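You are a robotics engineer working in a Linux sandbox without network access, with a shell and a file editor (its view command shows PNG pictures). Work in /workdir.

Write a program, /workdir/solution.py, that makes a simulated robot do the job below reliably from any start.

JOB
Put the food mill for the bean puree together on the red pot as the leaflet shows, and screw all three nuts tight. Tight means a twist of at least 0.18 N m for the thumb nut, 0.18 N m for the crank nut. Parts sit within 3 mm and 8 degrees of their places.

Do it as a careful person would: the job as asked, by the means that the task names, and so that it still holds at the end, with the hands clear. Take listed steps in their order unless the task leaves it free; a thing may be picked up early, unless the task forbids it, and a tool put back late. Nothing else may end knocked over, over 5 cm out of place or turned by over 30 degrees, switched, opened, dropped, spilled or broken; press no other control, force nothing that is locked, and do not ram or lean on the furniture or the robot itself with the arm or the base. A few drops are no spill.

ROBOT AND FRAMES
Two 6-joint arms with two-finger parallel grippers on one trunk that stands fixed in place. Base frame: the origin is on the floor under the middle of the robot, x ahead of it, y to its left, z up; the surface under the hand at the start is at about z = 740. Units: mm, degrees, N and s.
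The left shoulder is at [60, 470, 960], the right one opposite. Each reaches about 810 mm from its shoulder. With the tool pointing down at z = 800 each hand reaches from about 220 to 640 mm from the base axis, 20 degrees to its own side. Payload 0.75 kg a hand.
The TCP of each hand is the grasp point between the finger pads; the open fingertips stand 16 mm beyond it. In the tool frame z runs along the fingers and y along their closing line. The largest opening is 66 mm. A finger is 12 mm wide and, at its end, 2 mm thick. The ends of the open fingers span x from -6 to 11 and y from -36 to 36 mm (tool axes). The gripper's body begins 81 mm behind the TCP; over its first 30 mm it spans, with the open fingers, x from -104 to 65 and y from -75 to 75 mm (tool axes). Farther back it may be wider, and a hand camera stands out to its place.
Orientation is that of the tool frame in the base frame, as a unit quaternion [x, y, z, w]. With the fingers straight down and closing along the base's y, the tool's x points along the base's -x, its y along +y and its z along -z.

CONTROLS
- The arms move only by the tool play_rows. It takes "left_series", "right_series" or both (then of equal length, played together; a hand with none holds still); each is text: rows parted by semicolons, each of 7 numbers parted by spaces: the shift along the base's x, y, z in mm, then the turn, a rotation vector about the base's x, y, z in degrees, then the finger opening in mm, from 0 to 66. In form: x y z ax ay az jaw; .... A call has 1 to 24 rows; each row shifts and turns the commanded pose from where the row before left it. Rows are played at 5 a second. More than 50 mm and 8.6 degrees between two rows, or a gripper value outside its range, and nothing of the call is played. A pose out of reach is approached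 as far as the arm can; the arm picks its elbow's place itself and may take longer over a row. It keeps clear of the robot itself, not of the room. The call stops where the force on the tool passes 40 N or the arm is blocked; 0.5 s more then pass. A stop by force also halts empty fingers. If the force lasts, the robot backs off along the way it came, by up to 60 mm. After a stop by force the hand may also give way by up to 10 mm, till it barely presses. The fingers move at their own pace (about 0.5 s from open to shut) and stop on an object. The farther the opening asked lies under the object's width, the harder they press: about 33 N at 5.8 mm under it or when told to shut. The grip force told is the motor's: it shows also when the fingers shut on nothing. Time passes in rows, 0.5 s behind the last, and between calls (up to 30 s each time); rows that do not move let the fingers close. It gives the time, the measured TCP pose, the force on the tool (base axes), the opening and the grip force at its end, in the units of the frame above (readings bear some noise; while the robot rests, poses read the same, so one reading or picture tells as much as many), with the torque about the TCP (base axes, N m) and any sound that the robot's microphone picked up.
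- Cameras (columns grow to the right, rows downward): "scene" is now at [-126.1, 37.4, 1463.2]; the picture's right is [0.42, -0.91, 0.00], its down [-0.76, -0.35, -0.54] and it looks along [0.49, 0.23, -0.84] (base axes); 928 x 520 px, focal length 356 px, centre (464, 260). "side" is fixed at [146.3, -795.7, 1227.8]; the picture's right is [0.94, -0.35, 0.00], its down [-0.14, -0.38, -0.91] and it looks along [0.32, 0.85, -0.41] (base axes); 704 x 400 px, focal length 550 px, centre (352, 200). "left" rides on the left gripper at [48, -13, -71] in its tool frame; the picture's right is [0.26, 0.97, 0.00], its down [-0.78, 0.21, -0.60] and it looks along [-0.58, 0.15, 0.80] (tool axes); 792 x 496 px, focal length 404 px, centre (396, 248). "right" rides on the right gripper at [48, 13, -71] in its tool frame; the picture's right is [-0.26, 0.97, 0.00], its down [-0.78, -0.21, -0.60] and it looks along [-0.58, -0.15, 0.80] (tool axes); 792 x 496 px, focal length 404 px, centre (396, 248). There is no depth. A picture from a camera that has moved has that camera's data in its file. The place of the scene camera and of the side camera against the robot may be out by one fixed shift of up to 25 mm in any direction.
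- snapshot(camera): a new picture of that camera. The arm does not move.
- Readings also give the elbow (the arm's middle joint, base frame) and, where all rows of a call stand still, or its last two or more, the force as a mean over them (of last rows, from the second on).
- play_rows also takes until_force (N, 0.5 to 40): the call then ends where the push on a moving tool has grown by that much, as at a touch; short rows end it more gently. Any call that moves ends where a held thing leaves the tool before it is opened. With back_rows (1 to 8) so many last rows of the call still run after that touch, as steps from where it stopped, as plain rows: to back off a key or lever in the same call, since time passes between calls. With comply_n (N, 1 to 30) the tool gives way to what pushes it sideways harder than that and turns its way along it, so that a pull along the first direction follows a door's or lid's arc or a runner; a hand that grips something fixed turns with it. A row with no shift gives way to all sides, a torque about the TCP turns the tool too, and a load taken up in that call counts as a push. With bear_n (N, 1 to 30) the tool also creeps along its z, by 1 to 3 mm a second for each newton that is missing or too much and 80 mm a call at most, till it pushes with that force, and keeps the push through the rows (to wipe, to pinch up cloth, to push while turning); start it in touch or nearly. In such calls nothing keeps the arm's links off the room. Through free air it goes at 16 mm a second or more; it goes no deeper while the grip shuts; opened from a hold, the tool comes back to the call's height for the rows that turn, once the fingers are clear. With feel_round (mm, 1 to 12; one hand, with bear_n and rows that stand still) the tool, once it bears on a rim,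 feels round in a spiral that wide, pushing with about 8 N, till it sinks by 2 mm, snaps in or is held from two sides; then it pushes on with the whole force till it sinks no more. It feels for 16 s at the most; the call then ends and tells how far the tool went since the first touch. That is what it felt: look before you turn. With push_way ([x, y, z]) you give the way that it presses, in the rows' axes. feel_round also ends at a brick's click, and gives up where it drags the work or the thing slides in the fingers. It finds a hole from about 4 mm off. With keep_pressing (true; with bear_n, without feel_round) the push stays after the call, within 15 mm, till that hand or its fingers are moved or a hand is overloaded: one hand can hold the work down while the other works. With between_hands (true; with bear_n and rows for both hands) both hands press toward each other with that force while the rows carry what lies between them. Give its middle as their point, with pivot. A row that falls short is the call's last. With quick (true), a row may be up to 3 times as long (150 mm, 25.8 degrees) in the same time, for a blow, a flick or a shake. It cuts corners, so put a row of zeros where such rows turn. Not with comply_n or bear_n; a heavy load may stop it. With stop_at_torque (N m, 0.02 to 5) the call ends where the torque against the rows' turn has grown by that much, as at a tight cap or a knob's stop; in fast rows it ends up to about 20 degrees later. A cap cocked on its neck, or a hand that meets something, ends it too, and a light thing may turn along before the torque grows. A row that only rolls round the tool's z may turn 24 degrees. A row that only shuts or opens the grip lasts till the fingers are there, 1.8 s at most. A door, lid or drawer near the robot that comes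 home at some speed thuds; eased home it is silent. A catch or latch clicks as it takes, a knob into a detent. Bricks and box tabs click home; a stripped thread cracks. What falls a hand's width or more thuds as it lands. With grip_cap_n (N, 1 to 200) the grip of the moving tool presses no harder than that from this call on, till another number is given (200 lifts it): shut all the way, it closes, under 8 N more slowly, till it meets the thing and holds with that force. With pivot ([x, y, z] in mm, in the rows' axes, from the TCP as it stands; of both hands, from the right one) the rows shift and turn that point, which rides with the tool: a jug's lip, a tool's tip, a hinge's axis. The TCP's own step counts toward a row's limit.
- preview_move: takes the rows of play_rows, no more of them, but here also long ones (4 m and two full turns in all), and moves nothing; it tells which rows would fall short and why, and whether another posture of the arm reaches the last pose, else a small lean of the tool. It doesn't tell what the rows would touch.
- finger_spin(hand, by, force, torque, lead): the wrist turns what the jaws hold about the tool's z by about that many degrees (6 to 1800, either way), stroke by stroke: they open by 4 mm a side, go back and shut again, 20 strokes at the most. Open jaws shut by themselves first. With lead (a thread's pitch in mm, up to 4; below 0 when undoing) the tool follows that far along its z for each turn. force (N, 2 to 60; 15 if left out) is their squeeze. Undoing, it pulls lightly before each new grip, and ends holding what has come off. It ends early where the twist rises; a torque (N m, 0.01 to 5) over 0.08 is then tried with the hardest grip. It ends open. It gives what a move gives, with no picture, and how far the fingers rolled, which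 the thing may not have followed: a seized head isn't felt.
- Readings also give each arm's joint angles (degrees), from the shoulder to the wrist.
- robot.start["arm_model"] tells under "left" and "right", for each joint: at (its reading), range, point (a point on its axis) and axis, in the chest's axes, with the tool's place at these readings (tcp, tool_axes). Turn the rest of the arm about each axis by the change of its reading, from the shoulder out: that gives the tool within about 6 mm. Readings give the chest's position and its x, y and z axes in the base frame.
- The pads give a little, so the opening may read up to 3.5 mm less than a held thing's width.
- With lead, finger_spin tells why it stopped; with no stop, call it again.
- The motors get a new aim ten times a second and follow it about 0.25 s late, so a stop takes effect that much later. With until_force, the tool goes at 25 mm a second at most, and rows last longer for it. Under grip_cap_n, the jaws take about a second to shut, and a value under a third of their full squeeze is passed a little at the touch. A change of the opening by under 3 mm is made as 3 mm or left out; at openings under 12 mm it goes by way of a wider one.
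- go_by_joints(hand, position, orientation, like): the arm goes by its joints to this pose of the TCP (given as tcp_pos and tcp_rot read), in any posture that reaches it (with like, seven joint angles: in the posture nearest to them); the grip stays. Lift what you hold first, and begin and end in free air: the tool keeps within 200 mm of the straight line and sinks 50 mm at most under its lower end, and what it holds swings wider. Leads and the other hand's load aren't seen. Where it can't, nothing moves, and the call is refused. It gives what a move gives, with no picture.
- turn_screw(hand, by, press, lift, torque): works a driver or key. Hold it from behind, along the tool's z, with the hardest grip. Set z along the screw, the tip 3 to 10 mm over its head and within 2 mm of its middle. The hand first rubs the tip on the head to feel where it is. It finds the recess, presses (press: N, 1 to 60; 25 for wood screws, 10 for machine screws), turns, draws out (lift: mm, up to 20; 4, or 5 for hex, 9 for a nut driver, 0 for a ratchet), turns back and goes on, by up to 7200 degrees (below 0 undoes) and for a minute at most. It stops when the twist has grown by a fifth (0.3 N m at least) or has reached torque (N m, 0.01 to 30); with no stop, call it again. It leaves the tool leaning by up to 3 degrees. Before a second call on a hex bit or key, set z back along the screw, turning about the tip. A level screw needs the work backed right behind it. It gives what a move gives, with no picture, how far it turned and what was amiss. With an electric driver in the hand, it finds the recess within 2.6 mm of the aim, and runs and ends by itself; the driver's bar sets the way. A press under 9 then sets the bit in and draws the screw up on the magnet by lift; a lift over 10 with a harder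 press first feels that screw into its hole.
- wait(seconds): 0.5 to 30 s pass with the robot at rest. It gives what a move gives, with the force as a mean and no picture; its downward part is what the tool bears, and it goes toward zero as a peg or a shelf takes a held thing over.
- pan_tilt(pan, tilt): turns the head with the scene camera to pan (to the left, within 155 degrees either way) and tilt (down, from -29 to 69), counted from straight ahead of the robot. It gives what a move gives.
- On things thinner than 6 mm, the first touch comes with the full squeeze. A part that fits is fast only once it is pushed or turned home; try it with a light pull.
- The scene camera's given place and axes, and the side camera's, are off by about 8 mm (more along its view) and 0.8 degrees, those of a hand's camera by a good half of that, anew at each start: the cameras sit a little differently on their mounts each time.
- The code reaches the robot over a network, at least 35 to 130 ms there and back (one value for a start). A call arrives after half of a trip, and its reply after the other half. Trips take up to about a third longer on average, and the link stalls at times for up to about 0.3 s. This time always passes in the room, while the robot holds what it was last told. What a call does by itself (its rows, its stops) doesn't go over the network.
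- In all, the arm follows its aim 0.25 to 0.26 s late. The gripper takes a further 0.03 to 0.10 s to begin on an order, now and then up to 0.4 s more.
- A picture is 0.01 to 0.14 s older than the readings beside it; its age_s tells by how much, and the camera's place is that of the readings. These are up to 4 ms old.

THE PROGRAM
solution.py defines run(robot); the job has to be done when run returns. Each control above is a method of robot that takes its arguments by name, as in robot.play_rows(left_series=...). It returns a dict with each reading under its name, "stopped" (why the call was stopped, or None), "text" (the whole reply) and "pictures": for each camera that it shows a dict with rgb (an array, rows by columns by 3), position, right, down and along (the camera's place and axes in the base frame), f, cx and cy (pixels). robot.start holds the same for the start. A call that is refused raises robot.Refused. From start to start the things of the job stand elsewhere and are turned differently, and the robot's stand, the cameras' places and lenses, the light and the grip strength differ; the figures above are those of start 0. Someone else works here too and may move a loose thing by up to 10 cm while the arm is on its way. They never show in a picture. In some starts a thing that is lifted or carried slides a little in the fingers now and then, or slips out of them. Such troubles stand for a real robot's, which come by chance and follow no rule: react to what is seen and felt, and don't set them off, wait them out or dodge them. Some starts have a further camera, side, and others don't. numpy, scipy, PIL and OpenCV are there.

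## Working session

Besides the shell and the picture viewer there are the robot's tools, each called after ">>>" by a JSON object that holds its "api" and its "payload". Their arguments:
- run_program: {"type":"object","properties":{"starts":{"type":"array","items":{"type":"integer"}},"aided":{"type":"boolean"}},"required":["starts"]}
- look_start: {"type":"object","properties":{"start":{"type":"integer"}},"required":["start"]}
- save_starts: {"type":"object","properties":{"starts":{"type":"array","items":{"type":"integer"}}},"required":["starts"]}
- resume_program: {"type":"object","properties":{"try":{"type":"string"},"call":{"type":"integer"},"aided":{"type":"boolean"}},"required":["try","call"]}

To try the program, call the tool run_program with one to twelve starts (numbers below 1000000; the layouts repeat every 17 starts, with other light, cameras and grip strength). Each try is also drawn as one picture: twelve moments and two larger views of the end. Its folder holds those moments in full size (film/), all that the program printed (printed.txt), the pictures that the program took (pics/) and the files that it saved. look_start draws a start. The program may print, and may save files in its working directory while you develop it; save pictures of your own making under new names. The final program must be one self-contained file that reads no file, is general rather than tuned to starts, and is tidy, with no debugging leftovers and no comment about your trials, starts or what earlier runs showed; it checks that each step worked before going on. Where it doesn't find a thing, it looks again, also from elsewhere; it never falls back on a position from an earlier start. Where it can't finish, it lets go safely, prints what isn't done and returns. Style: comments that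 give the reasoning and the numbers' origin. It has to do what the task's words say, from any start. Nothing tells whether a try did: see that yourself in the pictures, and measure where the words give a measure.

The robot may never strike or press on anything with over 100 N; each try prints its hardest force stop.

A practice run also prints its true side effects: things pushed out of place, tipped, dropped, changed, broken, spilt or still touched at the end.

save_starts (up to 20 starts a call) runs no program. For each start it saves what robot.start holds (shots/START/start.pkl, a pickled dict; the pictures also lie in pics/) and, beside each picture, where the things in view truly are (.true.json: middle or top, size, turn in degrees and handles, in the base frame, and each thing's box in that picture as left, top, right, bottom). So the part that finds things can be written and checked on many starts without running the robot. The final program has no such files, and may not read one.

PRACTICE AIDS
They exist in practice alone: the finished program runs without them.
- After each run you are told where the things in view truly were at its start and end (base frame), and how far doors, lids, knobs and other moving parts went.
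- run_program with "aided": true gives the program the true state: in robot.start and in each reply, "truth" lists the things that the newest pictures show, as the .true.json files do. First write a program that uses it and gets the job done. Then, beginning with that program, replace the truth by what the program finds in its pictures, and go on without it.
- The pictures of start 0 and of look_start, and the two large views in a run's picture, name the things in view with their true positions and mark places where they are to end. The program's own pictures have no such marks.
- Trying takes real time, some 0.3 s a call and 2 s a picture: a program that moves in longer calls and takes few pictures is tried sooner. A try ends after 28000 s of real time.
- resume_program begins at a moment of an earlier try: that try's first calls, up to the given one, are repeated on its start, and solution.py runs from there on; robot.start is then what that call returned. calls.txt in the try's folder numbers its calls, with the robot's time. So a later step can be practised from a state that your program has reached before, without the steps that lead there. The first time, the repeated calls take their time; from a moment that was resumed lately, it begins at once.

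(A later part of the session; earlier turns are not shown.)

```bash
cd /workdir && cat src/h_plan.py src/c_parts.py
```

```text
# ----------------------------------------------------------------------------------------
# Choosing grasps and places: what is in reach, and what keeps the hand clear.
# ----------------------------------------------------------------------------------------

DOWN = pose(turn=(0, 180, 0))
FORK = np.array([3., 0, 2])     # where the knob lies between the fingers, in the tool's frame
REACH = 588.            # shoulder to wrist; the arm is straight at 606, and soft just before


def level(T):
    """The tool pose T, set straight down."""
    return righted(T @ DOWN) @ DOWN


def within_reach(chain, T):
    """The tool pose T, drawn in toward the shoulder as far as it has to be."""
    wrist = T[:3, 3] - chain.hand * T[:3, 2] - chain.shoulder
    farthest = np.sqrt(max((REACH + 6) ** 2 - wrist[2] ** 2, 0))
    return shifted(T, -heading(bearing(wrist)) * max(norm(wrist[:2]) - farthest, 0))


@functools.lru_cache(maxsize=None)
def hand_points(opening):
    """Points on the outside of the gripper, in the tool's frame."""
    points = []
    for depth in np.arange(0, 97, 6.):          # the fingers widen from the tips to their slides
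        back, front = max(-1.8 - .36 * depth, -25), 7.8 + .21 * depth if depth < 45 else 32
        points += [(x, side * (opening / 2 + y), FINGERTIP - depth)
                   for x in np.linspace(back, front, 2 + int(depth / 18)) for side in (1, -1)
                   for y in (0, min(2.5 + .43 * depth, 31))]
    points += [(x, y, -81) for x in np.linspace(-104, 65, 13) for y in np.linspace(-75, 75, 11)]
    points += [(x, y, -58) for x in (40, 53, 66) for y in (-28, -14, 0, 14, 28)]       # camera
    points += [(*(60 * heading(a))[:2], z) for a in range(0, 360, 45) for z in (-140, -210)]
    return np.array(points)


def bodies_at(part, T):
    """The part's rings (x, y, inner radius, outer radius, top) in the base frame."""
    rings = part.bodies.copy()
    tops = carried(T, rings[:, [0, 1, 4]])
    rings[:, :2], rings[:, 4] = tops[:, :2], tops[:, 2]
    return rings


def gap_between(these, those):
    """The least distance between two sets of rings in plan view."""
    apart = np.hypot(these[:, :1] - those[:, 0], these[:, 1:2] - those[:, 1])
    return float((apart - these[:, 3:4] - those[:, 3]).min())


class Room:
    """What a hand must keep clear of. Hands come from above, so everything counts as solid
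    from its top down."""

    def __init__(self, world, things, reserved=(), spare=0.):
        """`reserved` are further rings that have to stay free. Plans for later keep `spare` mm
        in hand, since things will then be measured a little differently."""
        self.world, self.spare = world, spare
        stands = [(*chain.shoulder[:2], 0, 75, 1000) for chain in world.chains.values()]
        self.rings = np.vstack([stands, *reserved] + [bodies_at(t.part, t.T) for t in things])

    def gaps(self, T, opening):
        """The hand's distance from each ring and from the platform. The robot itself keeps off
        that as if the fingers were wide open."""
        points, rings = carried(T, hand_points(round(opening))), self.rings
        rings = rings[np.linalg.norm(rings[:, :2] - T[:2, 3], axis=1) < rings[:, 3] + 260]
        radius = np.hypot(points[:, :1] - rings[:, 0], points[:, 1:2] - rings[:, 1])
        aside = np.maximum(np.maximum(rings[:, 2] - radius, radius - rings[:, 3]), 0)
        above = np.maximum(points[:, 2:] - rings[:, 4], 0)
        widest = carried(T, hand_points(round(Arm.OPEN)))
        platform = np.hypot(*np.maximum(widest[:, ::2] - PLATFORM, 0).T).min()
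        return np.r_[np.hypot(aside, above).min(0), platform]

    def gap_round(self, part, T):
        """How far the part, standing at T, is from the others in plan view."""
        own = bodies_at(part, T)
        return min(gap_between(own, self.rings), (own[:, 0] - own[:, 3]).min() - PLATFORM[0])

    def cost(self, hand, T, opening, least_gap=5.):
        """How awkward the tool pose is; infinite if it is out of reach or too tight."""
        chain = self.world.chains[hand]
        if chain.stretch(T) >= REACH - 2 * self.spare:
            return np.inf
        q = self.world.joints_for(hand, T)
        play = np.minimum(q - chain.limits[:, 0], chain.limits[:, 1] - q)
        if q[4] < 14 or abs(q[3]) > 140 or np.any(play < (8, 1.5, 8, 8, 8, 8)):
            return np.inf
        gaps = self.gaps(T, opening)
        if gaps.min() < least_gap + self.spare:
            return np.inf
        return (float(np.sum(np.maximum(24 - gaps, 0) ** 2)) / 20 + (abs(q[3]) + abs(q[5])) / 40
                + max(25 - q[4], 0) / 2 + max(chain.stretch(T) - 540, 0) ** 2 / 250)

    def cost_of_grasp(self, hand, part, T, grasp):
        """The same for a grasp of the part at T. Far out, the hand has to draw in as it rises,
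        so the part needs room on that side till it is over the mill's studs."""
        cost = grasp.cost + self.cost(hand, T @ grasp.G, grasp.grip.opening)
        if cost < np.inf:
            raised = shifted(T @ grasp.G, UP * (BOWL_SEAT + BOWL.height))
            drawn = (within_reach(self.world.chains[hand], raised) - raised)[:3, 3]
            if drawn.any() and self.gap_round(part, shifted(T, drawn)) < 6:
                return np.inf
        return cost


class Grasp:
    """A tool pose `G` in a part's frame: turned by `yaw`, tilted about the closing line so as
    to reach farther, and leaning across it so as to keep clear of something."""

    def __init__(self, grip, yaw, tilt=0., lean=0.):
        self.grip, self.yaw, self.tilt, self.lean = grip, yaw, tilt, lean
        R = upright((0, 0, 0), yaw) @ pose(turn=(0, -tilt, 0)) @ pose(turn=(lean, 0, 0)) @ DOWN
        corners = [(x, y * (grip.opening / 2 + 2.5), FINGERTIP)
                   for x in (-1.8, 7.8) for y in (1, -1)]
        lowest = carried(R, corners)[:, 2].min()
        self.G = shifted(R, grip.place - np.r_[carried(R, grip.pad)[:2], lowest])
        self.cost = abs(tilt) / 3 + abs(lean)

    @property
    def held(self):
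        """The part's pose in the tool's frame: the flat pads square it up when they close."""
        return inv(Grasp(self.grip, self.yaw, self.tilt).G)


@functools.lru_cache(maxsize=None)
def grasps(part, for_fitting):
    """Parts are fitted with the tool upright; they are only carried over with a tilt."""
    found = []
    for grip in part.grips:
        if grip.for_fitting or not for_fitting:
            tilts = (0,) if for_fitting else (0, 10, 20, 28, 35, 40, 44, 48, -10, -20, -28)
            leans = (0, 8, -8) if part in (BAR, CRANK) and grip.for_fitting else (0,)
            found += [Grasp(grip, yaw, tilt, lean)
                      for tilt in tilts for yaw in grip.yaws for lean in leans]
    return found


def turns(part):
    """The turns about its axis after which the part is the same as before."""
    return range(0, 360, part.period or 15)


def best_turn(room, part, seat, held, opening, rolls=(-180, 180)):
    """The cost and the pose of the part for the handiest way to lay it on its seat, with the
    wrist's roll within the given range."""
    chain, choices = room.world.chains['left'], []
    for turn in turns(part):
        T = seat @ upright((0, 0, 0), turn)
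        handy = rolls[0] < chain.sense * chain.joints(T @ inv(held))[5] < rolls[1]
        choices.append((room.cost('left', T @ inv(held), opening, 0) if handy else np.inf, T))
    return min(choices, key=lambda choice: choice[0])


def crank_side(world, T):
    """Of the two ways along the bar of a mill at T, the one toward the right shoulder."""
    toward = bearing(world.chains['right'].shoulder - T[:3, 3])
    return toward + wrap(yaw_of(T) - toward, 180)


def mill_at(world, T):
    """The rings of the whole mill on a pot at T."""
    T = upright(T[:3, 3], crank_side(world, T))
    parts = [(BOWL, 0), (PADDLE, 0), (CRANK, 0), (THUMB_NUT, STUD), (THUMB_NUT, -STUD)]
    return np.vstack([bodies_at(POT, T)] + [bodies_at(part, T @ pose((x, 0, SEAT[part])))
                                            for part, x in parts])


def fork_round_knob(room, crank):
    """The cost and the pose for the right hand to reach in from the side, its camera on top
    and its fingers either side of the crank's knob. The left hand needs the room above."""
    knob, choices = carried(crank, (KNOB, 0, 37)), []
    for aside in range(-45, 46, 5):
        for pitch in (15, 20):
            R = (upright((0, 0, 0), yaw_of(crank) + 180 + aside) @ pose(turn=(0, 90 + pitch, 0))
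                 @ upright((0, 0, 0), 180))
            T = shifted(R, knob - carried(R, FORK))
            choices.append((room.cost('right', T, 30, 2) + abs(aside) / 6 + pitch / 5, T))
    return min(choices, key=lambda choice: choice[0])


def fitting_grasp(room, part, T, seat):
    """The left hand's best grasp of the part at T for laying it on its seat, or None."""
    best, least = None, np.inf
    for grasp in grasps(part, True):
        cost = room.cost_of_grasp('left', part, T, grasp)
        if cost < least and part.period and seat is not None:
            cost += best_turn(room, part, seat, grasp.held, grasp.grip.opening)[0]
        if cost < least:
            best, least = grasp, cost
    return best


def carrying_grasps(room, hand, part, T):
    """The hand's possible grasps of the part at T: the best for each grip and tilt."""
    best = {}
    for grasp in grasps(part, False):
        key = (id(grasp.grip), grasp.tilt)
        cost = room.cost_of_grasp(hand, part, T, grasp)
        if cost < best.get(key, (np.inf,))[0]:
            best[key] = (cost, grasp)
    return sorted(best.values(), key=lambda choice: choice[0])


UPRIGHT, TILTED, RIGHT_HAND = 0, 1, 2           # a part's ways to be taken, the handiest first


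def can_take(room, way, part, T, seat=None):
    if way == UPRIGHT:
        return fitting_grasp(room, part, T, seat) is not None
    return any(room.cost_of_grasp('left' if way == TILTED else 'right', part, T, grasp) < np.inf
               for grasp in grasps(part, False))


def plan_carry(room, hand, part, T, spots, suits):
    """A grasp at T and a pose on one of the (ranked) spots that `suits`, or None."""
    choices, best, least = carrying_grasps(room, hand, part, T), None, np.inf
    shoulder = room.world.chains[hand].shoulder
    for spot_cost, spot in spots:
        # The part turns with the arm's waist, and the wrist can add to that.
        swing = bearing(spot - shoulder) - bearing(T[:3, 3] - shoulder)
        for grasp_cost, grasp in choices:
            for turn in (0, 25, -25, 50, -50, 90, -90):
                if spot_cost + grasp_cost >= least:
                    break
                there = upright(spot, yaw_of(T) + swing + turn)
                there = there @ pose(-grasp.grip.place * (1, 1, 0))
                if room.gap_round(part, there) < 10:
                    continue
                cost = spot_cost + grasp_cost + room.cost_of_grasp(hand, part, there, grasp)
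                if cost < least and suits(there):
                    best, least = (grasp, there), cost
                    break
    return best


# ----------------------------------------------------------------------------------------
# The parts. All sizes were measured by fitting these models to pictures from many sides.
# ----------------------------------------------------------------------------------------

class Part:
    """`bodies` are upright rings (x, y, inner radius, outer radius, top) that enclose it.
    `period` is the turn after which it looks the same, 0 if it is round."""

    def __init__(self, name, shape, bodies, period=0, grips=()):
        self.name, self.shape, self.period, self.grips = name, shape, period, grips
        self.bodies = np.array(bodies, float)
        self.height = self.bodies[:, 4].max()


class Grip:
    """The fingertips reach down to `place` on the part and find it `width` thick. They close
    at the angle `yaw` to the part's y axis, or at any angle if that is None."""

    def __init__(self, place, width, yaw=None, spare=12, on_axis=False, for_fitting=True):
        self.place, self.width, self.spare = np.array(place, float), width, spare
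        self.yaws = range(0, 360, 15) if yaw is None else (yaw, yaw + 180)
        self.pad, self.for_fitting = PAD * (not on_axis, 1, 1), for_fitting
        self.opening = width + 2 * spare

    def agrees(self, width):
        """Whether the shut fingers read this grip's width; the pads give by up to 3.5 mm."""
        return max(self.width - 4.5, 0.8) < width < self.width + 3.5


def pot_shape():
    shape = Shape(7.).turned([(0, 0), (84, 0), (95, 11), (94.8, 84), (92.3, 85), (90, 85),
                              (89, 5), (0, 5)], rings=(4,), walls=(2,)).ring(94, 84.2, rounded=.8)
    shape.spacing = 4.
    for y in (1, -1):
        shape.line((-16, y * 118, 70.3), (16, y * 118, 70.3), rounded=5)
        for x in (1, -1):
            shape.line((x * 27.3, y * 97, 69), (x * 24.3, y * 112, 70.3), rounded=5)
    return shape


def bowl_shape():
    shape = Shape(7.).turned([(51.8, 2.8), (61.2, 2.8), (85.4, 60.9), (93.7, 60.9), (93.7, 77.5),
                              (96, 77.5), (96, 58.3), (87.3, 58.3), (64, 0)],
                             rings=(0, 1, 2, 4, 5, 6), walls=(5, 7))
    shape.spacing = 4.
    for x in (1, -1):
        shape.block(*sorted((x * 98, x * 147)), 11.2, 64.7, 76.2)
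        for z in (75.5, 65.4):
            shape.line((x * 146.1, -10, z), (x * 146.1, 10, z), rounded=1.7)
            for y in (10.5, -10.5):
                shape.line((x * 100, y, z), (x * 145, y, z), rounded=1.7)
        shape.turned([(3.1, 77.2), (3.1, 99.3), (2.4, 100), (0, 100)], rings=(2,), walls=(0,),
                     x=x * STUD)
    return shape


def sieve_shape():
    return Shape(4.).turned([(59.5, 0), (59.5, 3.2), (5.9, 3.2), (5.9, 18), (4.7, 19), (0, 19)],
                            rings=(1, 4), walls=(2,))


def paddle_shape():
    """A blade that winds up by 22 mm, a hub, a round shaft, a square and a thread."""
    shape, share = Shape(4.), np.linspace(0, 1, 70)
    blade = np.array([heading(1 + 333 * s) for s in share])
    rise = np.outer(1 + 21.9 * share, UP)
    shape.curve(56.2 * blade + rise)
    for end in (0, -1):
        shape.line(18 * blade[end] + rise[end], 54 * blade[end] + rise[end])
    shape.spacing = 3.
    shape.turned([(0, 0), (58, 0)])
    shape.turned([(14.5, 2), (14.5, 20), (14.5, 27.9), (13.3, 29.1), (6.3, 29.1), (6.3, 81.9),
                  (4.5, 81.9), (4.5, 90), (3.1, 90), (3.1, 103.4), (2.3, 104.1), (0, 104.1)],
                 rings=(5, 10), walls=(1, 4, 8)).ring(13.3, 27.9, rounded=1.2)
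    for x, y in ((4.5, 4.5), (4.5, -4.5), (-4.5, 4.5), (-4.5, -4.5)):
        shape.line((x, y, 83), (x, y, 89))
    return shape.frame(-4.5, 4.5, 4.5, 90)


def bush_shape():
    return Shape(2.5).turned([(12.15, 0), (12.15, 41), (6.95, 41), (6.95, 0)], rings=(0, 1, 2),
                             walls=(0,))


def bar_shape():
    shape = Shape(5.).frame(-127.1, 127.1, 13.2, 10).block(-127, 127, 13.2, 0, 10)
    return shape.ring(7, 10).ring(3.65, 10, STUD).ring(3.65, 10, -STUD)


def crank_shape():
    shape = Shape(3.).frame(-14.1, 80.1, 12.1, 8.6).block(-14.1, 80.1, 12.1, 0, 8.6)
    shape.turned([(7.3, 8.6), (11.7, 16), (13.1, 38), (8, 46), (0, 46)], rings=(3,),
                 walls=(0, 1), x=KNOB).ring(6.2, 38, KNOB, rounded=6.9)
    shape.spacing = 2.
    return shape.frame(-4.85, 4.85, 4.85, 8.6)


def nut_shape(radius, height):
    """A cylinder with a rounded top. Its thin ribs widen it, but not at its lower edge."""
    return Shape(2.).turned([(0, 0), (radius, 0), (radius + .7, height - 4), (radius - 2.1, height),
                             (0, height)], rings=(1,), walls=(1,)).ring(radius - 3, height - 3,
                                                                        rounded=3)


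def leaflet_shape():
    """A board that leans back."""
    shape, corners = Shape(14.), [(-211, -92, 0), (211, -92, 0), (211, 65, 257), (-211, 65, 257)]
    for i in range(4):
        shape.line(corners[i - 1], corners[i])
    return shape


def finger_shape(opening):
    """The sharp edges of both fingers near their tips, in the tool's frame."""
    shape = Shape(2.)
    for side in (1, -1):
        front, back, inner, outer, shoulder = (
            np.array([x, side * (y + opening / 2), z]) for x, y, z in (
                (7.8, 0, 16.2), (-1.8, 0, 16.2), (-17.2, 4.3, -26.6), (7.8, 2.5, 16.2),
                (13.5, 14.3, -11.3)))
        shape.curve(np.linspace(front, back, 8)[1:-1])
        shape.curve(np.linspace(back, inner, 20)[1:]).curve(np.linspace(outer, shoulder, 16)[1:])
    return shape


STUD, KNOB, FINGERTIP = 113.1, 66.8, 16.2
PAD = np.array([1.5, 0, 9])                     # the middle of what the pads hold, tool frame

POT = Part('pot', pot_shape(), [(0, 0, 88, 95, 85), (0, 0, 0, 89, 5)] + [
    (x, y, 0, 18, 76) for x in (-16, 16) for y in (-107, 107)], 180)
POT_RIM = Grip((0, 92.3, 60), 6, yaw=0)
# Pinched by its thin rim, the bowl would lever weak fingers open. So they span from the inside
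# of the rim to the end of a handle, and friction bears its weight's moment over 54 mm.
BOWL = Part('mill bowl', bowl_shape(), [(0, 0, 93, 96, 78), (0, 0, 84, 96, 61), (0, 0, 72, 96, 45)]
            + [(s * x, 0, 0, 15, 78) for x in (108, 122, 136) for s in (1, -1)]
            + [(s * STUD, 0, 0, 5, 100) for s in (1, -1)], 180,
            [Grip((x, 0, 65), 54, yaw=90, spare=6) for x in (120.7, -120.7)])
SIEVE = Part('sieve disc', sieve_shape(), [(0, 0, 0, 60, 3), (0, 0, 0, 6, 19)], 0,
             [Grip((0, 0, 5.5), 12)])
PADDLE = Part('paddle', paddle_shape(), [(0, 0, 0, 57, 24), (0, 0, 0, 15, 29), (0, 0, 0, 7, 104)],
              360, [Grip((0, 0, 50), 12.5)])
BUSH = Part('spacer bush', bush_shape(), [(0, 0, 0, 12, 41)], 0, [Grip((0, 0, 19), 24)])
BAR = Part('bridge bar', bar_shape(), [(x, 0, 0, 16, 10) for x in np.linspace(-116, 116, 13)], 180,
           [Grip((0, 0, 2), 26, yaw=0, spare=8)])
CRANK = Part('crank', crank_shape(), [(x, 0, 0, 15, 9) for x in (-3, 15, 33, 51, 69)]
             + [(KNOB, 0, 0, 13.5, 46)], 360,
             [Grip((28, 0, 2), 24, yaw=0, spare=8), Grip((KNOB, 0, 20), 26, for_fitting=False)])
# The wrist will spin the nuts, so they are gripped right on its axis.
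THUMB_NUT = Part('thumb nut', nut_shape(13, 18.5), [(0, 0, 0, 13.5, 19)], 0,
                 [Grip((0, 0, 3.5), 26, on_axis=True)])
CRANK_NUT = Part('crank nut', nut_shape(14, 21.5), [(0, 0, 0, 14.5, 22)], 0,
                 [Grip((0, 0, 4.5), 28, on_axis=True)])
LEAFLET = Part('leaflet', leaflet_shape(), [(x, 30 * step - 92, 0, 30, 49 * step)
                                            for x in np.linspace(-185, 185, 10)
                                            for step in range(1, 6)], 360)

# Heights of the undersides above the table once the mill is together: the bowl's step lies on
# the pot's rim, and each further part on the one before.
BOWL_SEAT = 85 - 58.3
SEAT = {BOWL: BOWL_SEAT, SIEVE: BOWL_SEAT + 2.8, PADDLE: BOWL_SEAT + 6, BUSH: BOWL_SEAT + 35.8,
        BAR: BOWL_SEAT + 78, THUMB_NUT: BOWL_SEAT + 88, CRANK: BOWL_SEAT + 88.8,
        CRANK_NUT: BOWL_SEAT + 97.6}
```

```bash
cd /workdir && cat src/a_geometry.py src/e_world.py
```

```text
import copy
import functools

import cv2
import numpy as np

RAD = np.pi / 180
UP = np.array([0., 0., 1.])


# ----------------------------------------------------------------------------------------
# Geometry. Poses are 4x4 matrices in mm; a small change of pose is a 6-vector (mm, degrees).
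# ----------------------------------------------------------------------------------------

def norm(v):
    return float(np.linalg.norm(v))


def wrap(angle, period=360.):
    return (angle + period / 2) % period - period / 2


def bearing(v):
    return float(np.degrees(np.arctan2(v[1], v[0])))


def heading(angle):
    return np.array([np.cos(angle * RAD), np.sin(angle * RAD), 0.])


def circle(radius, z, count=8):
    return np.array([radius * heading(360 * i / count) + z * UP for i in range(count)])


def ramp(value, zero_at, one_at):
    return np.clip((value - zero_at) / (one_at - zero_at), 0, 1)


def pose(place=(0, 0, 0), turn=(0, 0, 0)):
    """The pose at `place`, turned by the rotation vector `turn`."""
    T = np.eye(4)
    T[:3, :3] = cv2.Rodrigues(np.asarray(turn, float) * RAD)[0]
    T[:3, 3] = place
    return T


def upright(place, yaw=0.):
    return pose(place, (0, 0, yaw))


def inv(T):
    out = np.eye(4)
    out[:3, :3] = T[:3, :3].T
    out[:3, 3] = -T[:3, :3].T @ T[:3, 3]
    return out


def rotvec(R):
    """Rotation vector of a rotation matrix, exact also for tiny angles."""
    axis = np.array([R[2, 1] - R[1, 2], R[0, 2] - R[2, 0], R[1, 0] - R[0, 1]]) / 2
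    sine, cosine = norm(axis), (np.trace(R) - 1) / 2
    if cosine < -0.9:
        return cv2.Rodrigues(np.ascontiguousarray(R))[0].ravel() / RAD
    return axis / max(sine, 1e-12) * np.arctan2(sine, cosine) / RAD


def nudged(T, change):
    """T after a change given in its own axes."""
    return T @ pose(change[:3], change[3:])


def change_between(A, B):
    """The change, in A's axes, that leads from A to B."""
    D = inv(A) @ B
    return np.r_[D[:3, 3], rotvec(D[:3, :3])]


def blend(A, B, share):
    return nudged(A, share * change_between(A, B))


def shifted(T, shift):
    """T moved along the base's axes."""
    return pose(shift) @ T


def carried(T, points):
    return np.asarray(points, float) @ T[:3, :3].T + T[:3, 3]


def yaw_of(T):
    return bearing(T[:3, 0])


def righted(T):
    return upright(T[:3, 3], yaw_of(T))


def lean_of(T):
    return float(np.degrees(np.arccos(np.clip(T[2, 2], -1, 1))))


def from_quaternion(place, q):
    q = np.asarray(q, float)
    sine = max(norm(q[:3]), 1e-12)
    return pose(place, q[:3] / sine * 2 * np.arctan2(sine, q[3]) / RAD)


# ----------------------------------------------------------------------------------------
# Where things are and how the robot is really built: one least-squares problem over all fits.
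# ----------------------------------------------------------------------------------------

class Chain:
    """The joints of one arm: waist, shoulder, elbow, forearm roll, wrist pitch, wrist roll.
    With all at zero the arm points straight up. Lengths come from the robot's arm_model."""

    def __init__(self, start, hand):
        model = start['arm_model'][hand]
        used = [i for i, (low, high) in enumerate(model['range']) if high > low]
        points = np.array(model['point'], float)[used]
        self.limits = np.array(model['range'], float)[used]
        self.shoulder = points[1] + np.rint(start['chest position'])
        self.sense = float(np.sign(model['axis'][0][2]))       # the left arm is a mirror image
        self.upper, self.fore = norm(points[2] - points[1]), norm(points[4] - points[2])
        self.hand = norm(model['tcp'] - points[4])
        # The elbow stands to the front of the upper arm's line by this angle.
        self.crook = np.arccos((points[2] - points[1])[2] / self.upper) / RAD
        forward = heading(self.sense * model['at'][0]) @ (points[2] - points[1])
        self.crook = np.sign(forward) * self.crook - model['at'][1]

    def frames(self, q):
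        """The pose of each joint's link, and last that of the tool."""
        s, T, out = self.sense, pose(self.shoulder), []
        elbow = self.upper * np.array([np.sin(self.crook * RAD), 0, np.cos(self.crook * RAD)])
        for place, turn in (((0, 0, 0), (0, 0, s * q[0])), ((0, 0, 0), (0, q[1], 0)),
                            (elbow, (0, q[2], 0)), ((0, 0, self.fore), (0, 0, s * q[3])),
                            ((0, 0, 0), (0, q[4], 0)), ((0, 0, self.hand), (0, 0, s * q[5]))):
            T = T @ pose(place, turn)
            out.append(T)
        return out

    def tool(self, q):
        return self.frames(q)[-1]

    def axes(self, q):
        """Direction of each joint's axis, and a point on it."""
        F = self.frames(q)
        return (np.array([f[:3, 1] if i in (1, 2, 4) else self.sense * f[:3, 2]
                          for i, f in enumerate(F)]), np.array([f[:3, 3] for f in F]))

    def stretch(self, T):
        """Distance from the shoulder to the wrist when the tool is at T."""
        return norm(T[:3, 3] - self.hand * T[:3, 2] - self.shoulder)

    def joints(self, T):
        """The joint angles (elbow up, wrist bent down) for tool pose T, or for the nearest."""
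        wrist = T[:3, 3] - self.hand * T[:3, 2] - self.shoulder
        a, b, waist = self.upper, self.fore, bearing(wrist)
        bend = np.arccos(np.clip((wrist @ wrist - a * a - b * b) / (2 * a * b), -1, 1))
        rise = np.arctan2(norm(wrist[:2]), wrist[2]) - np.arctan2(b * np.sin(bend),
                                                                  a + b * np.cos(bend))
        M = (inv(upright((0, 0, 0), waist) @ pose(turn=(0, (rise + bend) / RAD, 0))) @ T)
        return np.array([self.sense * waist, rise / RAD - self.crook, bend / RAD + self.crook,
                         self.sense * bearing(M[:2, 2]), np.arccos(np.clip(M[2, 2], -1, 1)) / RAD,
                         self.sense * bearing((-M[2, 0], M[2, 1]))])

    def levers(self, q):
        """How far elbow, wrist and TCP stand out beyond the joint before them, in metres."""
        F = self.frames(q)
        return np.diff([F[0][:3, 0] @ F[i][:3, 3] for i in (1, 2, 4, 5)]) / 1000

    def weight(self, q):
        """Gravity's torque on shoulder, elbow and wrist pitch, each about 1 at full stretch."""
        upper, fore, hand = self.levers(q)
        return np.array([0, 1.8 * upper + 1.3 * fore + 0.4 * hand, 2.8 * fore + 0.8 * hand, 0,
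                         5 * hand, 0])


class Thing:
    """A part on the table, on other parts or in a hand, with the fits since it last moved."""

    def __init__(self, part, hand=None, rise=None):
        """`rise` is the height of its underside above the table, if that is known."""
        self.part, self.hand, self.rise = part, hand, rise
        self.T = self.prior = self.firmness = self.fits = None
        # Its covariance if the robot's unknowns were known, and how it follows them.
        self.covariance = self.follows = None

    @property
    def place(self):
        return self.T[:3, 3].copy()


class World:
    """The unknowns are the table's height, each camera's place on its mount, each arm's joint
    zeros, sag and stand, and the pose of every Thing."""

    MOUNT, ZERO, SAG, STAND = slice(0, 6), slice(6, 12), slice(12, 18), slice(18, 24)
    # Priors, from the errors that the robot's description gives for cameras and readings.
    ARM_SIGMA = ([3, 3, 6, .5, .5, .5] + [1, 1, 1, 2, 2, 2.5] + [1e-3, .2, .2, 1e-3, .2, 1e-3]
                 + [2, 2, 1, .15, .15, 1e-3])
    HEAD_SIGMA = [15, 15, 15, .8, .8, .8] + [1e-3] * 18
    JITTER = np.array([.15, .15, .15, .04, .04, .04])          # of one picture's camera pose

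    def __init__(self, start):
        self.chains = {hand: Chain(start, hand) for hand in ('left', 'right')}
        self.mounts = {}
        for hand in self.chains:
            tool = from_quaternion(start[hand + '_tcp_pos'], start[hand + '_tcp_rot'])
            self.mounts[hand] = inv(tool) @ View(hand, start['pictures'][hand]).given
        self.first = {'left': 1, 'right': 25, 'scene': 49}
        sigma = np.array([4.] + 2 * self.ARM_SIGMA + self.HEAD_SIGMA)
        self.values, self.covariance = np.zeros(len(sigma)), np.diag(sigma ** 2)
        # The normal equations of the priors and of the forgotten fits.
        self.firmness, self.pull = np.diag(sigma ** -2), np.zeros(len(sigma))
        self.things = []

    @property
    def table(self):
        return 740. + self.values[0]

    def errors(self, camera):
        return self.values[self.first[camera]:self.first[camera] + 24]

    def true_joints(self, hand, q):
        errors = self.errors(hand)
        return q + errors[self.ZERO] + errors[self.SAG] * self.chains[hand].weight(q)

    def stand(self, hand):
        base = pose(self.chains[hand].shoulder)
        return nudged(base, self.errors(hand)[self.STAND]) @ inv(base)

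    def tool(self, hand, q):
        """Where the tool truly is when the joints read q."""
        return self.stand(hand) @ self.chains[hand].tool(self.true_joints(hand, q))

    def joints_for(self, hand, T):
        """What the joints read when the tool truly is at T."""
        true = self.chains[hand].joints(inv(self.stand(hand)) @ T)
        return 2 * true - self.true_joints(hand, true)

    def mount(self, hand):
        return nudged(self.mounts[hand], self.errors(hand)[self.MOUNT])

    def eye(self, view):
        """Where the camera truly was."""
        if view.joints is None:
            return nudged(view.given, self.errors('scene')[self.MOUNT])
        return self.tool(view.camera, view.joints) @ self.mount(view.camera)

    def seen_from(self, view, thing):
        """The thing's pose in the camera's frame."""
        return inv(self.mount(view.camera) if thing.hand else self.eye(view)) @ thing.T

    def assume(self, thing, T, sigma):
        """Start afresh with the thing at T in the base frame; `sigma` tells how sure that is
        along the part's own axes. In a hand, both go by the tool's axes, and the part pivots
        between the pads."""
        if thing in self.things:
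            self.forget(thing)
        if thing.rise is not None:
            T = shifted(T, UP * (self.table + thing.rise - T[2, 3]))
        spread = np.diag(np.array(sigma, float))
        if thing.hand:
            R, lever = T[:3, :3].T, T[:3, 3] - PAD
            spread = np.block([[R, R @ np.cross(np.eye(3), lever).T * RAD], [0 * R, R]]) @ spread
        thing.T, thing.prior, thing.fits = T, T, []
        thing.firmness = np.linalg.inv(spread @ spread.T)
        self.things.append(thing)
        self.condense(thing)
        return thing

    def suppose(self, thing, T, sigma):
        """The same for a trial, which is not kept."""
        self.things.remove(self.assume(thing, T, sigma))
        return thing

    def forget(self, thing):
        """Keep just what the thing's fits tell about the robot."""
        H, g, _ = self.condense(thing)
        self.firmness, self.pull = self.firmness + H, self.pull + g + H @ self.values
        self.things.remove(thing)

    def sensitivity(self, view, thing):
        """The thing's pose in the camera's frame, and how it changes with the robot's unknowns
        and with the camera's own jitter."""
        T = self.seen_from(view, thing)

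        def about(axes, points):                # the camera turns: the thing goes the other way
            return np.c_[np.cross(axes, points) * RAD, -axes].T

        def frame_moves(F):
            slide = np.r_[-F[:3, :3], np.zeros((3, 3))]
            return np.c_[slide, about(F[:3, :3].T, F[:3, 3])]

        whole = np.zeros((6, len(self.values)))
        J = whole[:, self.first[view.camera]:]
        J[:, self.MOUNT] = frame_moves(inv(T))
        if view.joints is not None and not thing.hand:
            chain = self.chains[view.camera]
            axes, points = chain.axes(self.true_joints(view.camera, view.joints))
            local = inv(thing.T) @ self.stand(view.camera)
            J[:, self.ZERO] = about(axes @ local[:3, :3].T, carried(local, points))
            J[:, self.SAG] = J[:, self.ZERO] * chain.weight(view.joints)
            J[:, self.STAND] = frame_moves(local @ pose(chain.shoulder))
        return T, whole, J[:, self.MOUNT] * self.JITTER * (0.5 if thing.hand else 1)

    def expect(self, view, thing):
        """The pose in which the picture should show the thing, and its covariance."""
        T, J, jitter = self.sensitivity(view, thing)
        J = J + thing.follows
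        return T, J @ self.covariance @ J.T + thing.covariance + jitter @ jitter.T

    def condense(self, thing, fresh=None):
        """The normal equations that the thing gives for the robot's unknowns once its own are
        eliminated, and its own step. A fit that disagrees with the others counts less."""
        n = len(self.values)
        H, g, firm = np.zeros((n + 6, n + 6)), np.zeros(n + 6), thing.firmness.copy()
        if thing.rise is not None:
            pair, tie, firm[2, 2] = [0, n + 2], np.array([1, -1]) * firm[2, 2], 0
            H[np.ix_(pair, pair)] += np.array([tie, -tie])
            g[pair] += tie * (thing.T[2, 3] - self.table - thing.rise)
        H[n:, n:] += firm
        g[n:] += firm @ change_between(thing.T, thing.prior)
        for fit in thing.fits:
            T, J, jitter = self.sensitivity(fit, thing)
            noise = fit.root @ jitter
            white = np.linalg.inv(np.linalg.cholesky(np.eye(6) + noise @ noise.T))
            miss = white @ (fit.wish - fit.root @ change_between(fit.T, T))
            J = white @ fit.root @ np.c_[J, np.eye(6)]
            weight = 1. if fit is fresh else 1 / (1 + miss @ miss / 25)
            H, g = H + weight * J.T @ J, g + weight * J.T @ miss
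        thing.covariance = np.linalg.inv(H[n:, n:])
        thing.follows = -thing.covariance @ H[n:, :n]
        step = thing.covariance @ g[n:]
        return H[:n, :n] + H[:n, n:] @ thing.follows, g[:n] - H[:n, n:] @ step, step

    def learn(self, thing, fit):
        """Take in one more fit, by two Gauss-Newton steps."""
        thing.fits.append(fit)
        for fresh in (fit, None):
            Hs, gs, steps = zip(*(self.condense(other, fresh) for other in self.things))
            self.covariance = np.linalg.inv(self.firmness + sum(Hs))
            change = self.covariance @ (self.pull - self.firmness @ self.values + sum(gs))
            self.values += change
            for other, step in zip(self.things, steps):
                other.T = nudged(other.T, step + other.follows @ change)
```

```bash
cd /workdir && cat src/d_vision.py; cat dev/t_dead.py dev/t_fing.py; head -30 dev/t_held.py; cat dev/tr.sh
```

```text
# ----------------------------------------------------------------------------------------
# Pictures, and fitting a model's edges to them.
# ----------------------------------------------------------------------------------------

class View:
    """One picture with what was read when it was taken."""

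    def __init__(self, camera, picture, joints=None):
        self.camera, self.joints = camera, joints
        self.rgb = np.asarray(picture['rgb'])
        self.f = float(picture['f'])
        self.centre = np.array([picture['cx'], picture['cy']], float) - 0.5
        self.given = np.eye(4)
        u, _, vt = np.linalg.svd(np.array([picture['right'], picture['down'], picture['along']]).T)
        self.given[:3, :3], self.given[:3, 3] = u @ vt, picture['position']
        self.blocked = np.zeros(self.rgb.shape[:2], np.uint8)
        self.find_slopes()

    def find_slopes(self):
        # On a log scale an edge is about as strong in shadow as in sunlight.
        soft = cv2.GaussianBlur(self.rgb.astype(np.float32), (0, 0), 0.9)
        level = np.log(soft + 0.35 * soft.mean() + 10)
        self.slopes = [cv2.Scharr(level, -1, 1, 0) / 32, cv2.Scharr(level, -1, 0, 1) / 32]

    def reduced(self, scale):
        """A copy with `scale` times as many pixels each way."""
        view = copy.copy(self)
        view.rgb, view.blocked = (cv2.resize(layer, None, fx=scale, fy=scale,
                                             interpolation=cv2.INTER_AREA)
                                  for layer in (self.rgb, self.blocked))
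        view.f, view.centre = self.f * scale, (self.centre + 0.5) * scale - 0.5
        view.find_slopes()
        return view

    def project(self, points):
        return points[..., :2] / np.maximum(points[..., 2:], 1.) * self.f + self.centre

    def block(self, points, margin):
        """Mark the convex hull of these points (camera frame) as covered."""
        hull = cv2.convexHull(np.clip(self.project(points), -2e4, 2e4).astype(np.int32))
        cv2.fillConvexPoly(self.blocked, hull, 1)
        cv2.polylines(self.blocked, [hull], True, 1, 2 * margin + 1)

    def is_open(self, pixels):
        """Which of the pixels lie in the picture and aren't covered."""
        height, width = self.blocked.shape
        u, v = np.rint(pixels[..., 0]).astype(int), np.rint(pixels[..., 1]).astype(int)
        inside = (u >= 2) & (v >= 2) & (u < width - 2) & (v < height - 2)
        return inside & (self.blocked[v * inside, u * inside] == 0)

    def edge_strength(self, pixels, normals):
        """The colour slope across the lines with these normals; 0 for edges that run otherwise."""
        grid = pixels.astype(np.float32)
        dx, dy = (cv2.remap(s, grid, None, cv2.INTER_LINEAR) for s in self.slopes)
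        nx, ny = normals[:, 0, None, None], normals[:, 1, None, None]
        across, along = ((dx * nx + dy * ny) ** 2).sum(2), ((dy * nx - dx * ny) ** 2).sum(2)
        return np.sqrt(across) * (across / (across + along + 1e-9)) ** 3


class Outline:
    """The edge points of a shape at pose T (camera frame) that the picture can show."""

    def __init__(self, view, shape, T, others=()):
        eye = inv(T)[:3, 3]
        points, tangents = shape.edges(eye)
        seen = carried(T, points)
        keep = (seen[:, 2] > 25) & ~shape.hides(points, eye)
        self.possible = int(keep.sum())
        for other, T_other in others:
            back = inv(T_other)
            keep &= ~other.hides(carried(back, seen), back[:3, 3])
        pixels = view.project(seen)
        run = view.project(seen + 0.01 * tangents @ T[:3, :3].T) - pixels
        length = np.linalg.norm(run, axis=1)
        # An edge that points at the camera shrinks to a dot and tells nothing.
        keep &= view.is_open(pixels) & (length > 0.002 * view.f / np.maximum(seen[:, 2], 1))
        self.keep = keep
        self.points, self.pixels, seen = points[keep], pixels[keep], seen[keep]
        self.normals = run[keep, ::-1] * (1, -1) / length[keep, None]
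        # How far each point moves along its normal for a change of T.
        push = np.c_[self.normals, -(self.normals * seen[:, :2]).sum(1) / seen[:, 2]]
        push = (push * view.f / seen[:, 2:]) @ T[:3, :3]
        self.gain = np.c_[push, np.cross(self.points, push) * RAD]

    def __len__(self):
        return len(self.points)

    def profiles(self, view, reach, step):
        """Edge strength along each normal, from -reach to reach pixels."""
        offsets = np.arange(-reach, reach + step / 2, step)
        pixels = self.pixels[:, None] + offsets[:, None] * self.normals[:, None]
        return offsets, view.edge_strength(pixels, self.normals) * view.is_open(pixels)


FAINT_EDGE = 0.03       # log-colour slope per pixel: above the wood's grain and the sensor's


def nearest_edges(view, outline, reach):
    """For each outline point: the offset of the best edge close by, and a weight from 0 to 1."""
    offsets, strength = outline.profiles(view, reach + 0.5, 0.5)
    left, mid, right = strength[:, :-2], strength[:, 1:-1], strength[:, 2:]
    worth = (mid >= left) * (mid > right) * mid ** 2 / (mid ** 2 + FAINT_EDGE ** 2)
    best = np.argmax(worth * np.sqrt(mid) * np.exp(-2 * (offsets[1:-1] / reach) ** 2), axis=1)
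    a, b, c, weight = (x[np.arange(len(best)), best] for x in (left, mid, right, worth))
    fraction = np.clip((a - c) / np.minimum(2 * (a - 2 * b + c), -1e-9), -0.5, 0.5)
    return offsets[1:-1][best] + 0.5 * fraction, weight


def best_change(view, outline, mean, spread):
    """The change of pose that lays the outline on most edges, by annealed sampling from the
    prior (mean, spread). It looks at all points at once, so single wrong edges don't catch it."""
    rng = np.random.default_rng(0)
    gain = outline.gain @ spread
    wobble = np.linalg.norm(gain, axis=1)
    reach = int(np.clip(3 * wobble.max() + 3, 4, 90))
    _, strength = outline.profiles(view, reach, 0.5)
    peaks = strength >= cv2.dilate(strength, np.ones((1, 5), np.uint8))
    worth = (peaks * strength ** 2 / (strength ** 2 + FAINT_EDGE ** 2)).astype(np.float32)
    base, rows = outline.gain @ mean + reach, np.arange(len(outline))
    draws = rng.standard_normal((1200, 6))
    width = max(float(np.median(wobble)) / 2.5, 1.)
    while True:
        lobe = np.exp(-0.5 * (np.arange(-int(6 * width), int(6 * width) + 1) / (2 * width)) ** 2)
        padded = np.pad(worth, ((0, 0), (len(lobe) // 2,) * 2))
        reward = np.max([w * padded[:, i:i + worth.shape[1]] for i, w in enumerate(lobe)], axis=0)
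        for _ in range(2):
            where = np.clip(np.rint(2 * (base + draws @ gain.T)), 0, 4 * reach).astype(int)
            # The prior only breaks ties: three sigma cost what 4 % of the outline bring.
            score = reward[rows, where].mean(1) - 0.004 * (draws ** 2).sum(1)
            elite = draws[np.argsort(-score)[:60]]
            step = (elite[rng.integers(60, size=1140)] - elite[rng.integers(60, size=1140)])
            draws = np.vstack([elite, elite[rng.integers(60, size=1140)]
                               + step * rng.uniform(0.1, 0.8, (1140, 1))])
        if width <= 0.7:
            return mean + spread @ elite[0]
        width = max(width / 1.6, 0.7)


def best_yaw(view, part, T, others):
    """T, turned about the part's axis so that most of the outline lies on edges. This is for
    parts that are round but for a few small features."""
    def support(yaw):
        outline = Outline(view, part.shape, T @ upright((0, 0, 0), yaw), others)
        if len(outline) < 12:
            return 0.
        offset, weight = nearest_edges(view, outline, 3.)
        # A point that the picture can't show counts as much as one that is hardly borne out.
        return np.sum(weight * np.exp(-0.5 * (offset / 1.5) ** 2) - 0.25)

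    return T @ upright((0, 0, 0), max(np.arange(0, part.period, part.period / 120), key=support))


class Fit:
    """A shape fitted to a picture. Near the pose T (camera frame), the edges ask for
    root @ change = wish, each row with unit variance. `support` is the share of the
    outline that lies on an edge, `shown` the share that the picture can show at all."""

    def __init__(self, view, shape, guess, covariance, others=()):
        self.camera, self.joints, self.given = view.camera, view.joints, view.given
        self.T, self.support, self.shown = guess, 0., 0.
        spread = np.linalg.cholesky(covariance + 1e-8 * np.eye(6))
        firmness = np.linalg.inv(spread @ spread.T)
        outline = Outline(view, shape, guess, others)
        if len(outline) < 12:
            return
        self.T = nudged(guess, best_change(view, outline, np.zeros(6), spread))
        for reach in (4., 3., 2.5, 2.):
            outline = Outline(view, shape, self.T, others)
            if len(outline) < 12:
                return
            offset, weight = nearest_edges(view, outline, reach)
            back, change = change_between(self.T, guess), np.zeros(6)
            # Neighbouring points share the model's errors: they count as 40 at 0.6 px each.
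            scale = min(1., 40 / len(outline)) / 0.6 ** 2
            for _ in range(5):
                miss = offset - outline.gain @ change
                trust = scale * weight / (1 + (miss / (0.35 * reach)) ** 2) ** 2
                normal = outline.gain.T @ (trust[:, None] * outline.gain)
                pull = outline.gain.T @ (trust * offset)
                change = np.linalg.solve(normal + firmness, pull + firmness @ back)
            self.T = nudged(self.T, change)
        self.root = np.linalg.cholesky(normal + 1e-7 * np.eye(6)).T
        self.wish = np.linalg.solve(self.root.T, pull - normal @ change)
        self.support = float(np.mean(weight * np.exp(-0.5 * (miss / 1.2) ** 2)))
        self.shown = len(outline) / outline.possible
exec(open('/workdir/dev/t_held.py').read().split("if __name__")[0])
def note(*a): print(*a)
ims=[]
for run,part in (('024_start35',CRANK_NUT),('024_start47',THUMB_NUT)):
    job=last_job(run)
    for thing in job.loose(part):
        room=job.room(thing)
        print(run,thing.place,'gap',room.gap_round(part,thing.T))
        for hand in ('left','right'):
            print(' ',hand,[(round(c,1),g.yaw,g.tilt) for c,g in carrying_grasps(room,hand,part,thing.T)])
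            best=sorted(((room.gaps(thing.T@g.G,g.grip.opening).min().round(1),g.yaw,g.tilt) for g in grasps(part,False) if Room(job.world,[]).cost(hand,thing.T@g.G,g.grip.opening)<np.inf),reverse=True)[:5]
            print('   widest',[(float(a),b,c) for a,b,c in best])
    ims.append(plot(int(run.split('start')[1])%17,[(t.part,t.T) for t in job.standing if t.part is not LEAFLET]))
cv2.imwrite('/tmp/m.png',cv2.resize(np.hstack(ims),None,fx=1.5,fy=1.5))
for run in sorted(os.listdir('runs')):
    if run[:3] in('023','024'):
        f=sorted(glob.glob('runs/%s/ck_5_*.pkl'%run))
        job=restore(None,f[0])[0]; b,s,p,bu=job.mill[1:5]
        txt=open('runs/%s/notes.txt'%run).read(); seg=txt[txt.index('checkpoint 5_'):txt.index('checkpoint 6_')]
        print(run,'sieve',(inv(b.T)@s.T)[:2,3],'paddle',(inv(b.T)@p.T)[:2,3],'bush',(inv(b.T)@bu.T)[:2,3],'pushes',seg.count('pushed to -3'))
exec(open('/workdir/dev/t_held.py').read().split("if __name__")[0])
import time
start=pickle.load(open('shots/0/start.pkl','rb'))
def pics():
    seen=set()
    for d in sorted(glob.glob('shots/*'))+sorted(glob.glob('runs/02[34]_*')):
        n=d.split('/')[1].split('start')[-1]
        if n in seen: continue
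        seen.add(n)
        for h in('left','right'):
            f=glob.glob(d+'/pics/000_%s.png'%h)
            if f:
                p=json.load(open(f[0][:-4]+'.json')); p['rgb']=cv2.imread(f[0])[...,::-1].copy(); yield n,h,p
def first(view,w,h,mode):
    th=w.assume(Thing(None,h),np.eye(4),[.1]*6); T,C=w.expect(view,th); sh=finger_shape(66.1)
    fit=Fit(view,sh,T,C)
    if mode>=1: fit=max(fit,Fit(view,sh,fit.T,C),key=lambda f:f.support)
    w.learn(th,fit); return fit
for mode in (0,1):
    out=[]; t=time.time()
    for n,h,p in pics():
        w=World(start); view=View(h,p,np.zeros(6)); fit=first(view,w,h,mode); out.append((fit.support,n,h,w.errors(h)[:6].copy()))
    out.sort(key=lambda x:x[0]); print('mode',mode,len(out),'%.0fs'%(time.time()-t),'std',np.std([o[3] for o in out],0),'mean',np.mean([o[3] for o in out],0))
    for o in out[:5]: print('  %.2f'%o[0],*o[1:])
"""Replay the in-hand checks of runs: python dev/t_held.py NAMEFILTER RUN..."""
exec(open('/workdir/dev/sim.py').read()); exec(open('/workdir/dev/runpics.py').read())
import re
_h=open('/workdir/dev/hooks.py').read(); exec(_h[_h.index('def _named'):_h.index('_run=')]); DEV={}
LOG=[]
def note(*a):
    if a[0]=='  moved': LOG.append('MOVED %.2f>%.2f'%(a[2],a[3]))
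def trace(b,view,thing,fit,good): LOG.append('sup %.2f shown %.2f'%(fit.support,fit.shown)); IMS.append(overlay(view,[(thing.part.shape,fit.T)],3,True))
IMS=[]
def last_job(run):
    f=max(glob.glob('/workdir/runs/%s/ck_*.pkl'%run),key=os.path.getmtime); return restore(None,f)[0]
def nums(t): return [float(x) for x in re.findall(r'-?\d+\.?\d*',t)]
PARTS={p.name:p for p in MARKS}
if __name__=='__main__':
  for run in sys.argv[2:]:
    job=last_job(run); cam={int(l.split()[0]):l.split()[1] for l in open('/workdir/runs/%s/fits.txt'%run)}
    for l in open('/workdir/runs/%s/notes.txt'%run):
        m=re.match(r'\[(\d+) \d+s\] (.*)',l)
        if not m: continue
        call,t=int(m[1]),m[2]
        if t.startswith('gripped'): name=re.match(r'gripped ([a-z ]+) ',t)[1]; width=nums(t)[0]; held=None
        if 'in hand was' in t and re.search(sys.argv[1],name) and call in cam:
            arm=getattr(job,cam[call]); v=nums(t); arm.width=width
            if held is None:
                T=inv(pose(turn=v[3:]))@inv(DOWN); T[:3,3]=-T[:3,:3]@v[:3]
                held=job.held[arm.hand]=job.world.assume(Thing(PARTS[name],arm.hand),T,JUST_GRIPPED); print(run,name)
            arm.look=lambda:View(arm.hand,picture(run,call),arm.q); LOG.clear(); T0=held.T
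            try: job.check_grip(arm,job.look(arm))
            except Trouble as e: LOG.append('TROUBLE')
            d=change_between(DOWN@inv(DOWN),held.T@inv(T0)); print('  ',call,*LOG,'shift',(held.T-T0)[:3,3].round(1),'turn',d[3:].round(1))
#!/bin/bash
# tr.sh RUN from to name-regex : truth changes
awk -v a=$2 -v b=$3 '$1>=a && $1<=b' /workdir/runs/$1/truth.txt | grep -E "$4" | awk '{k=$0; $1=""; if (!($0 in s)) print k; s[$0]=1}'
```

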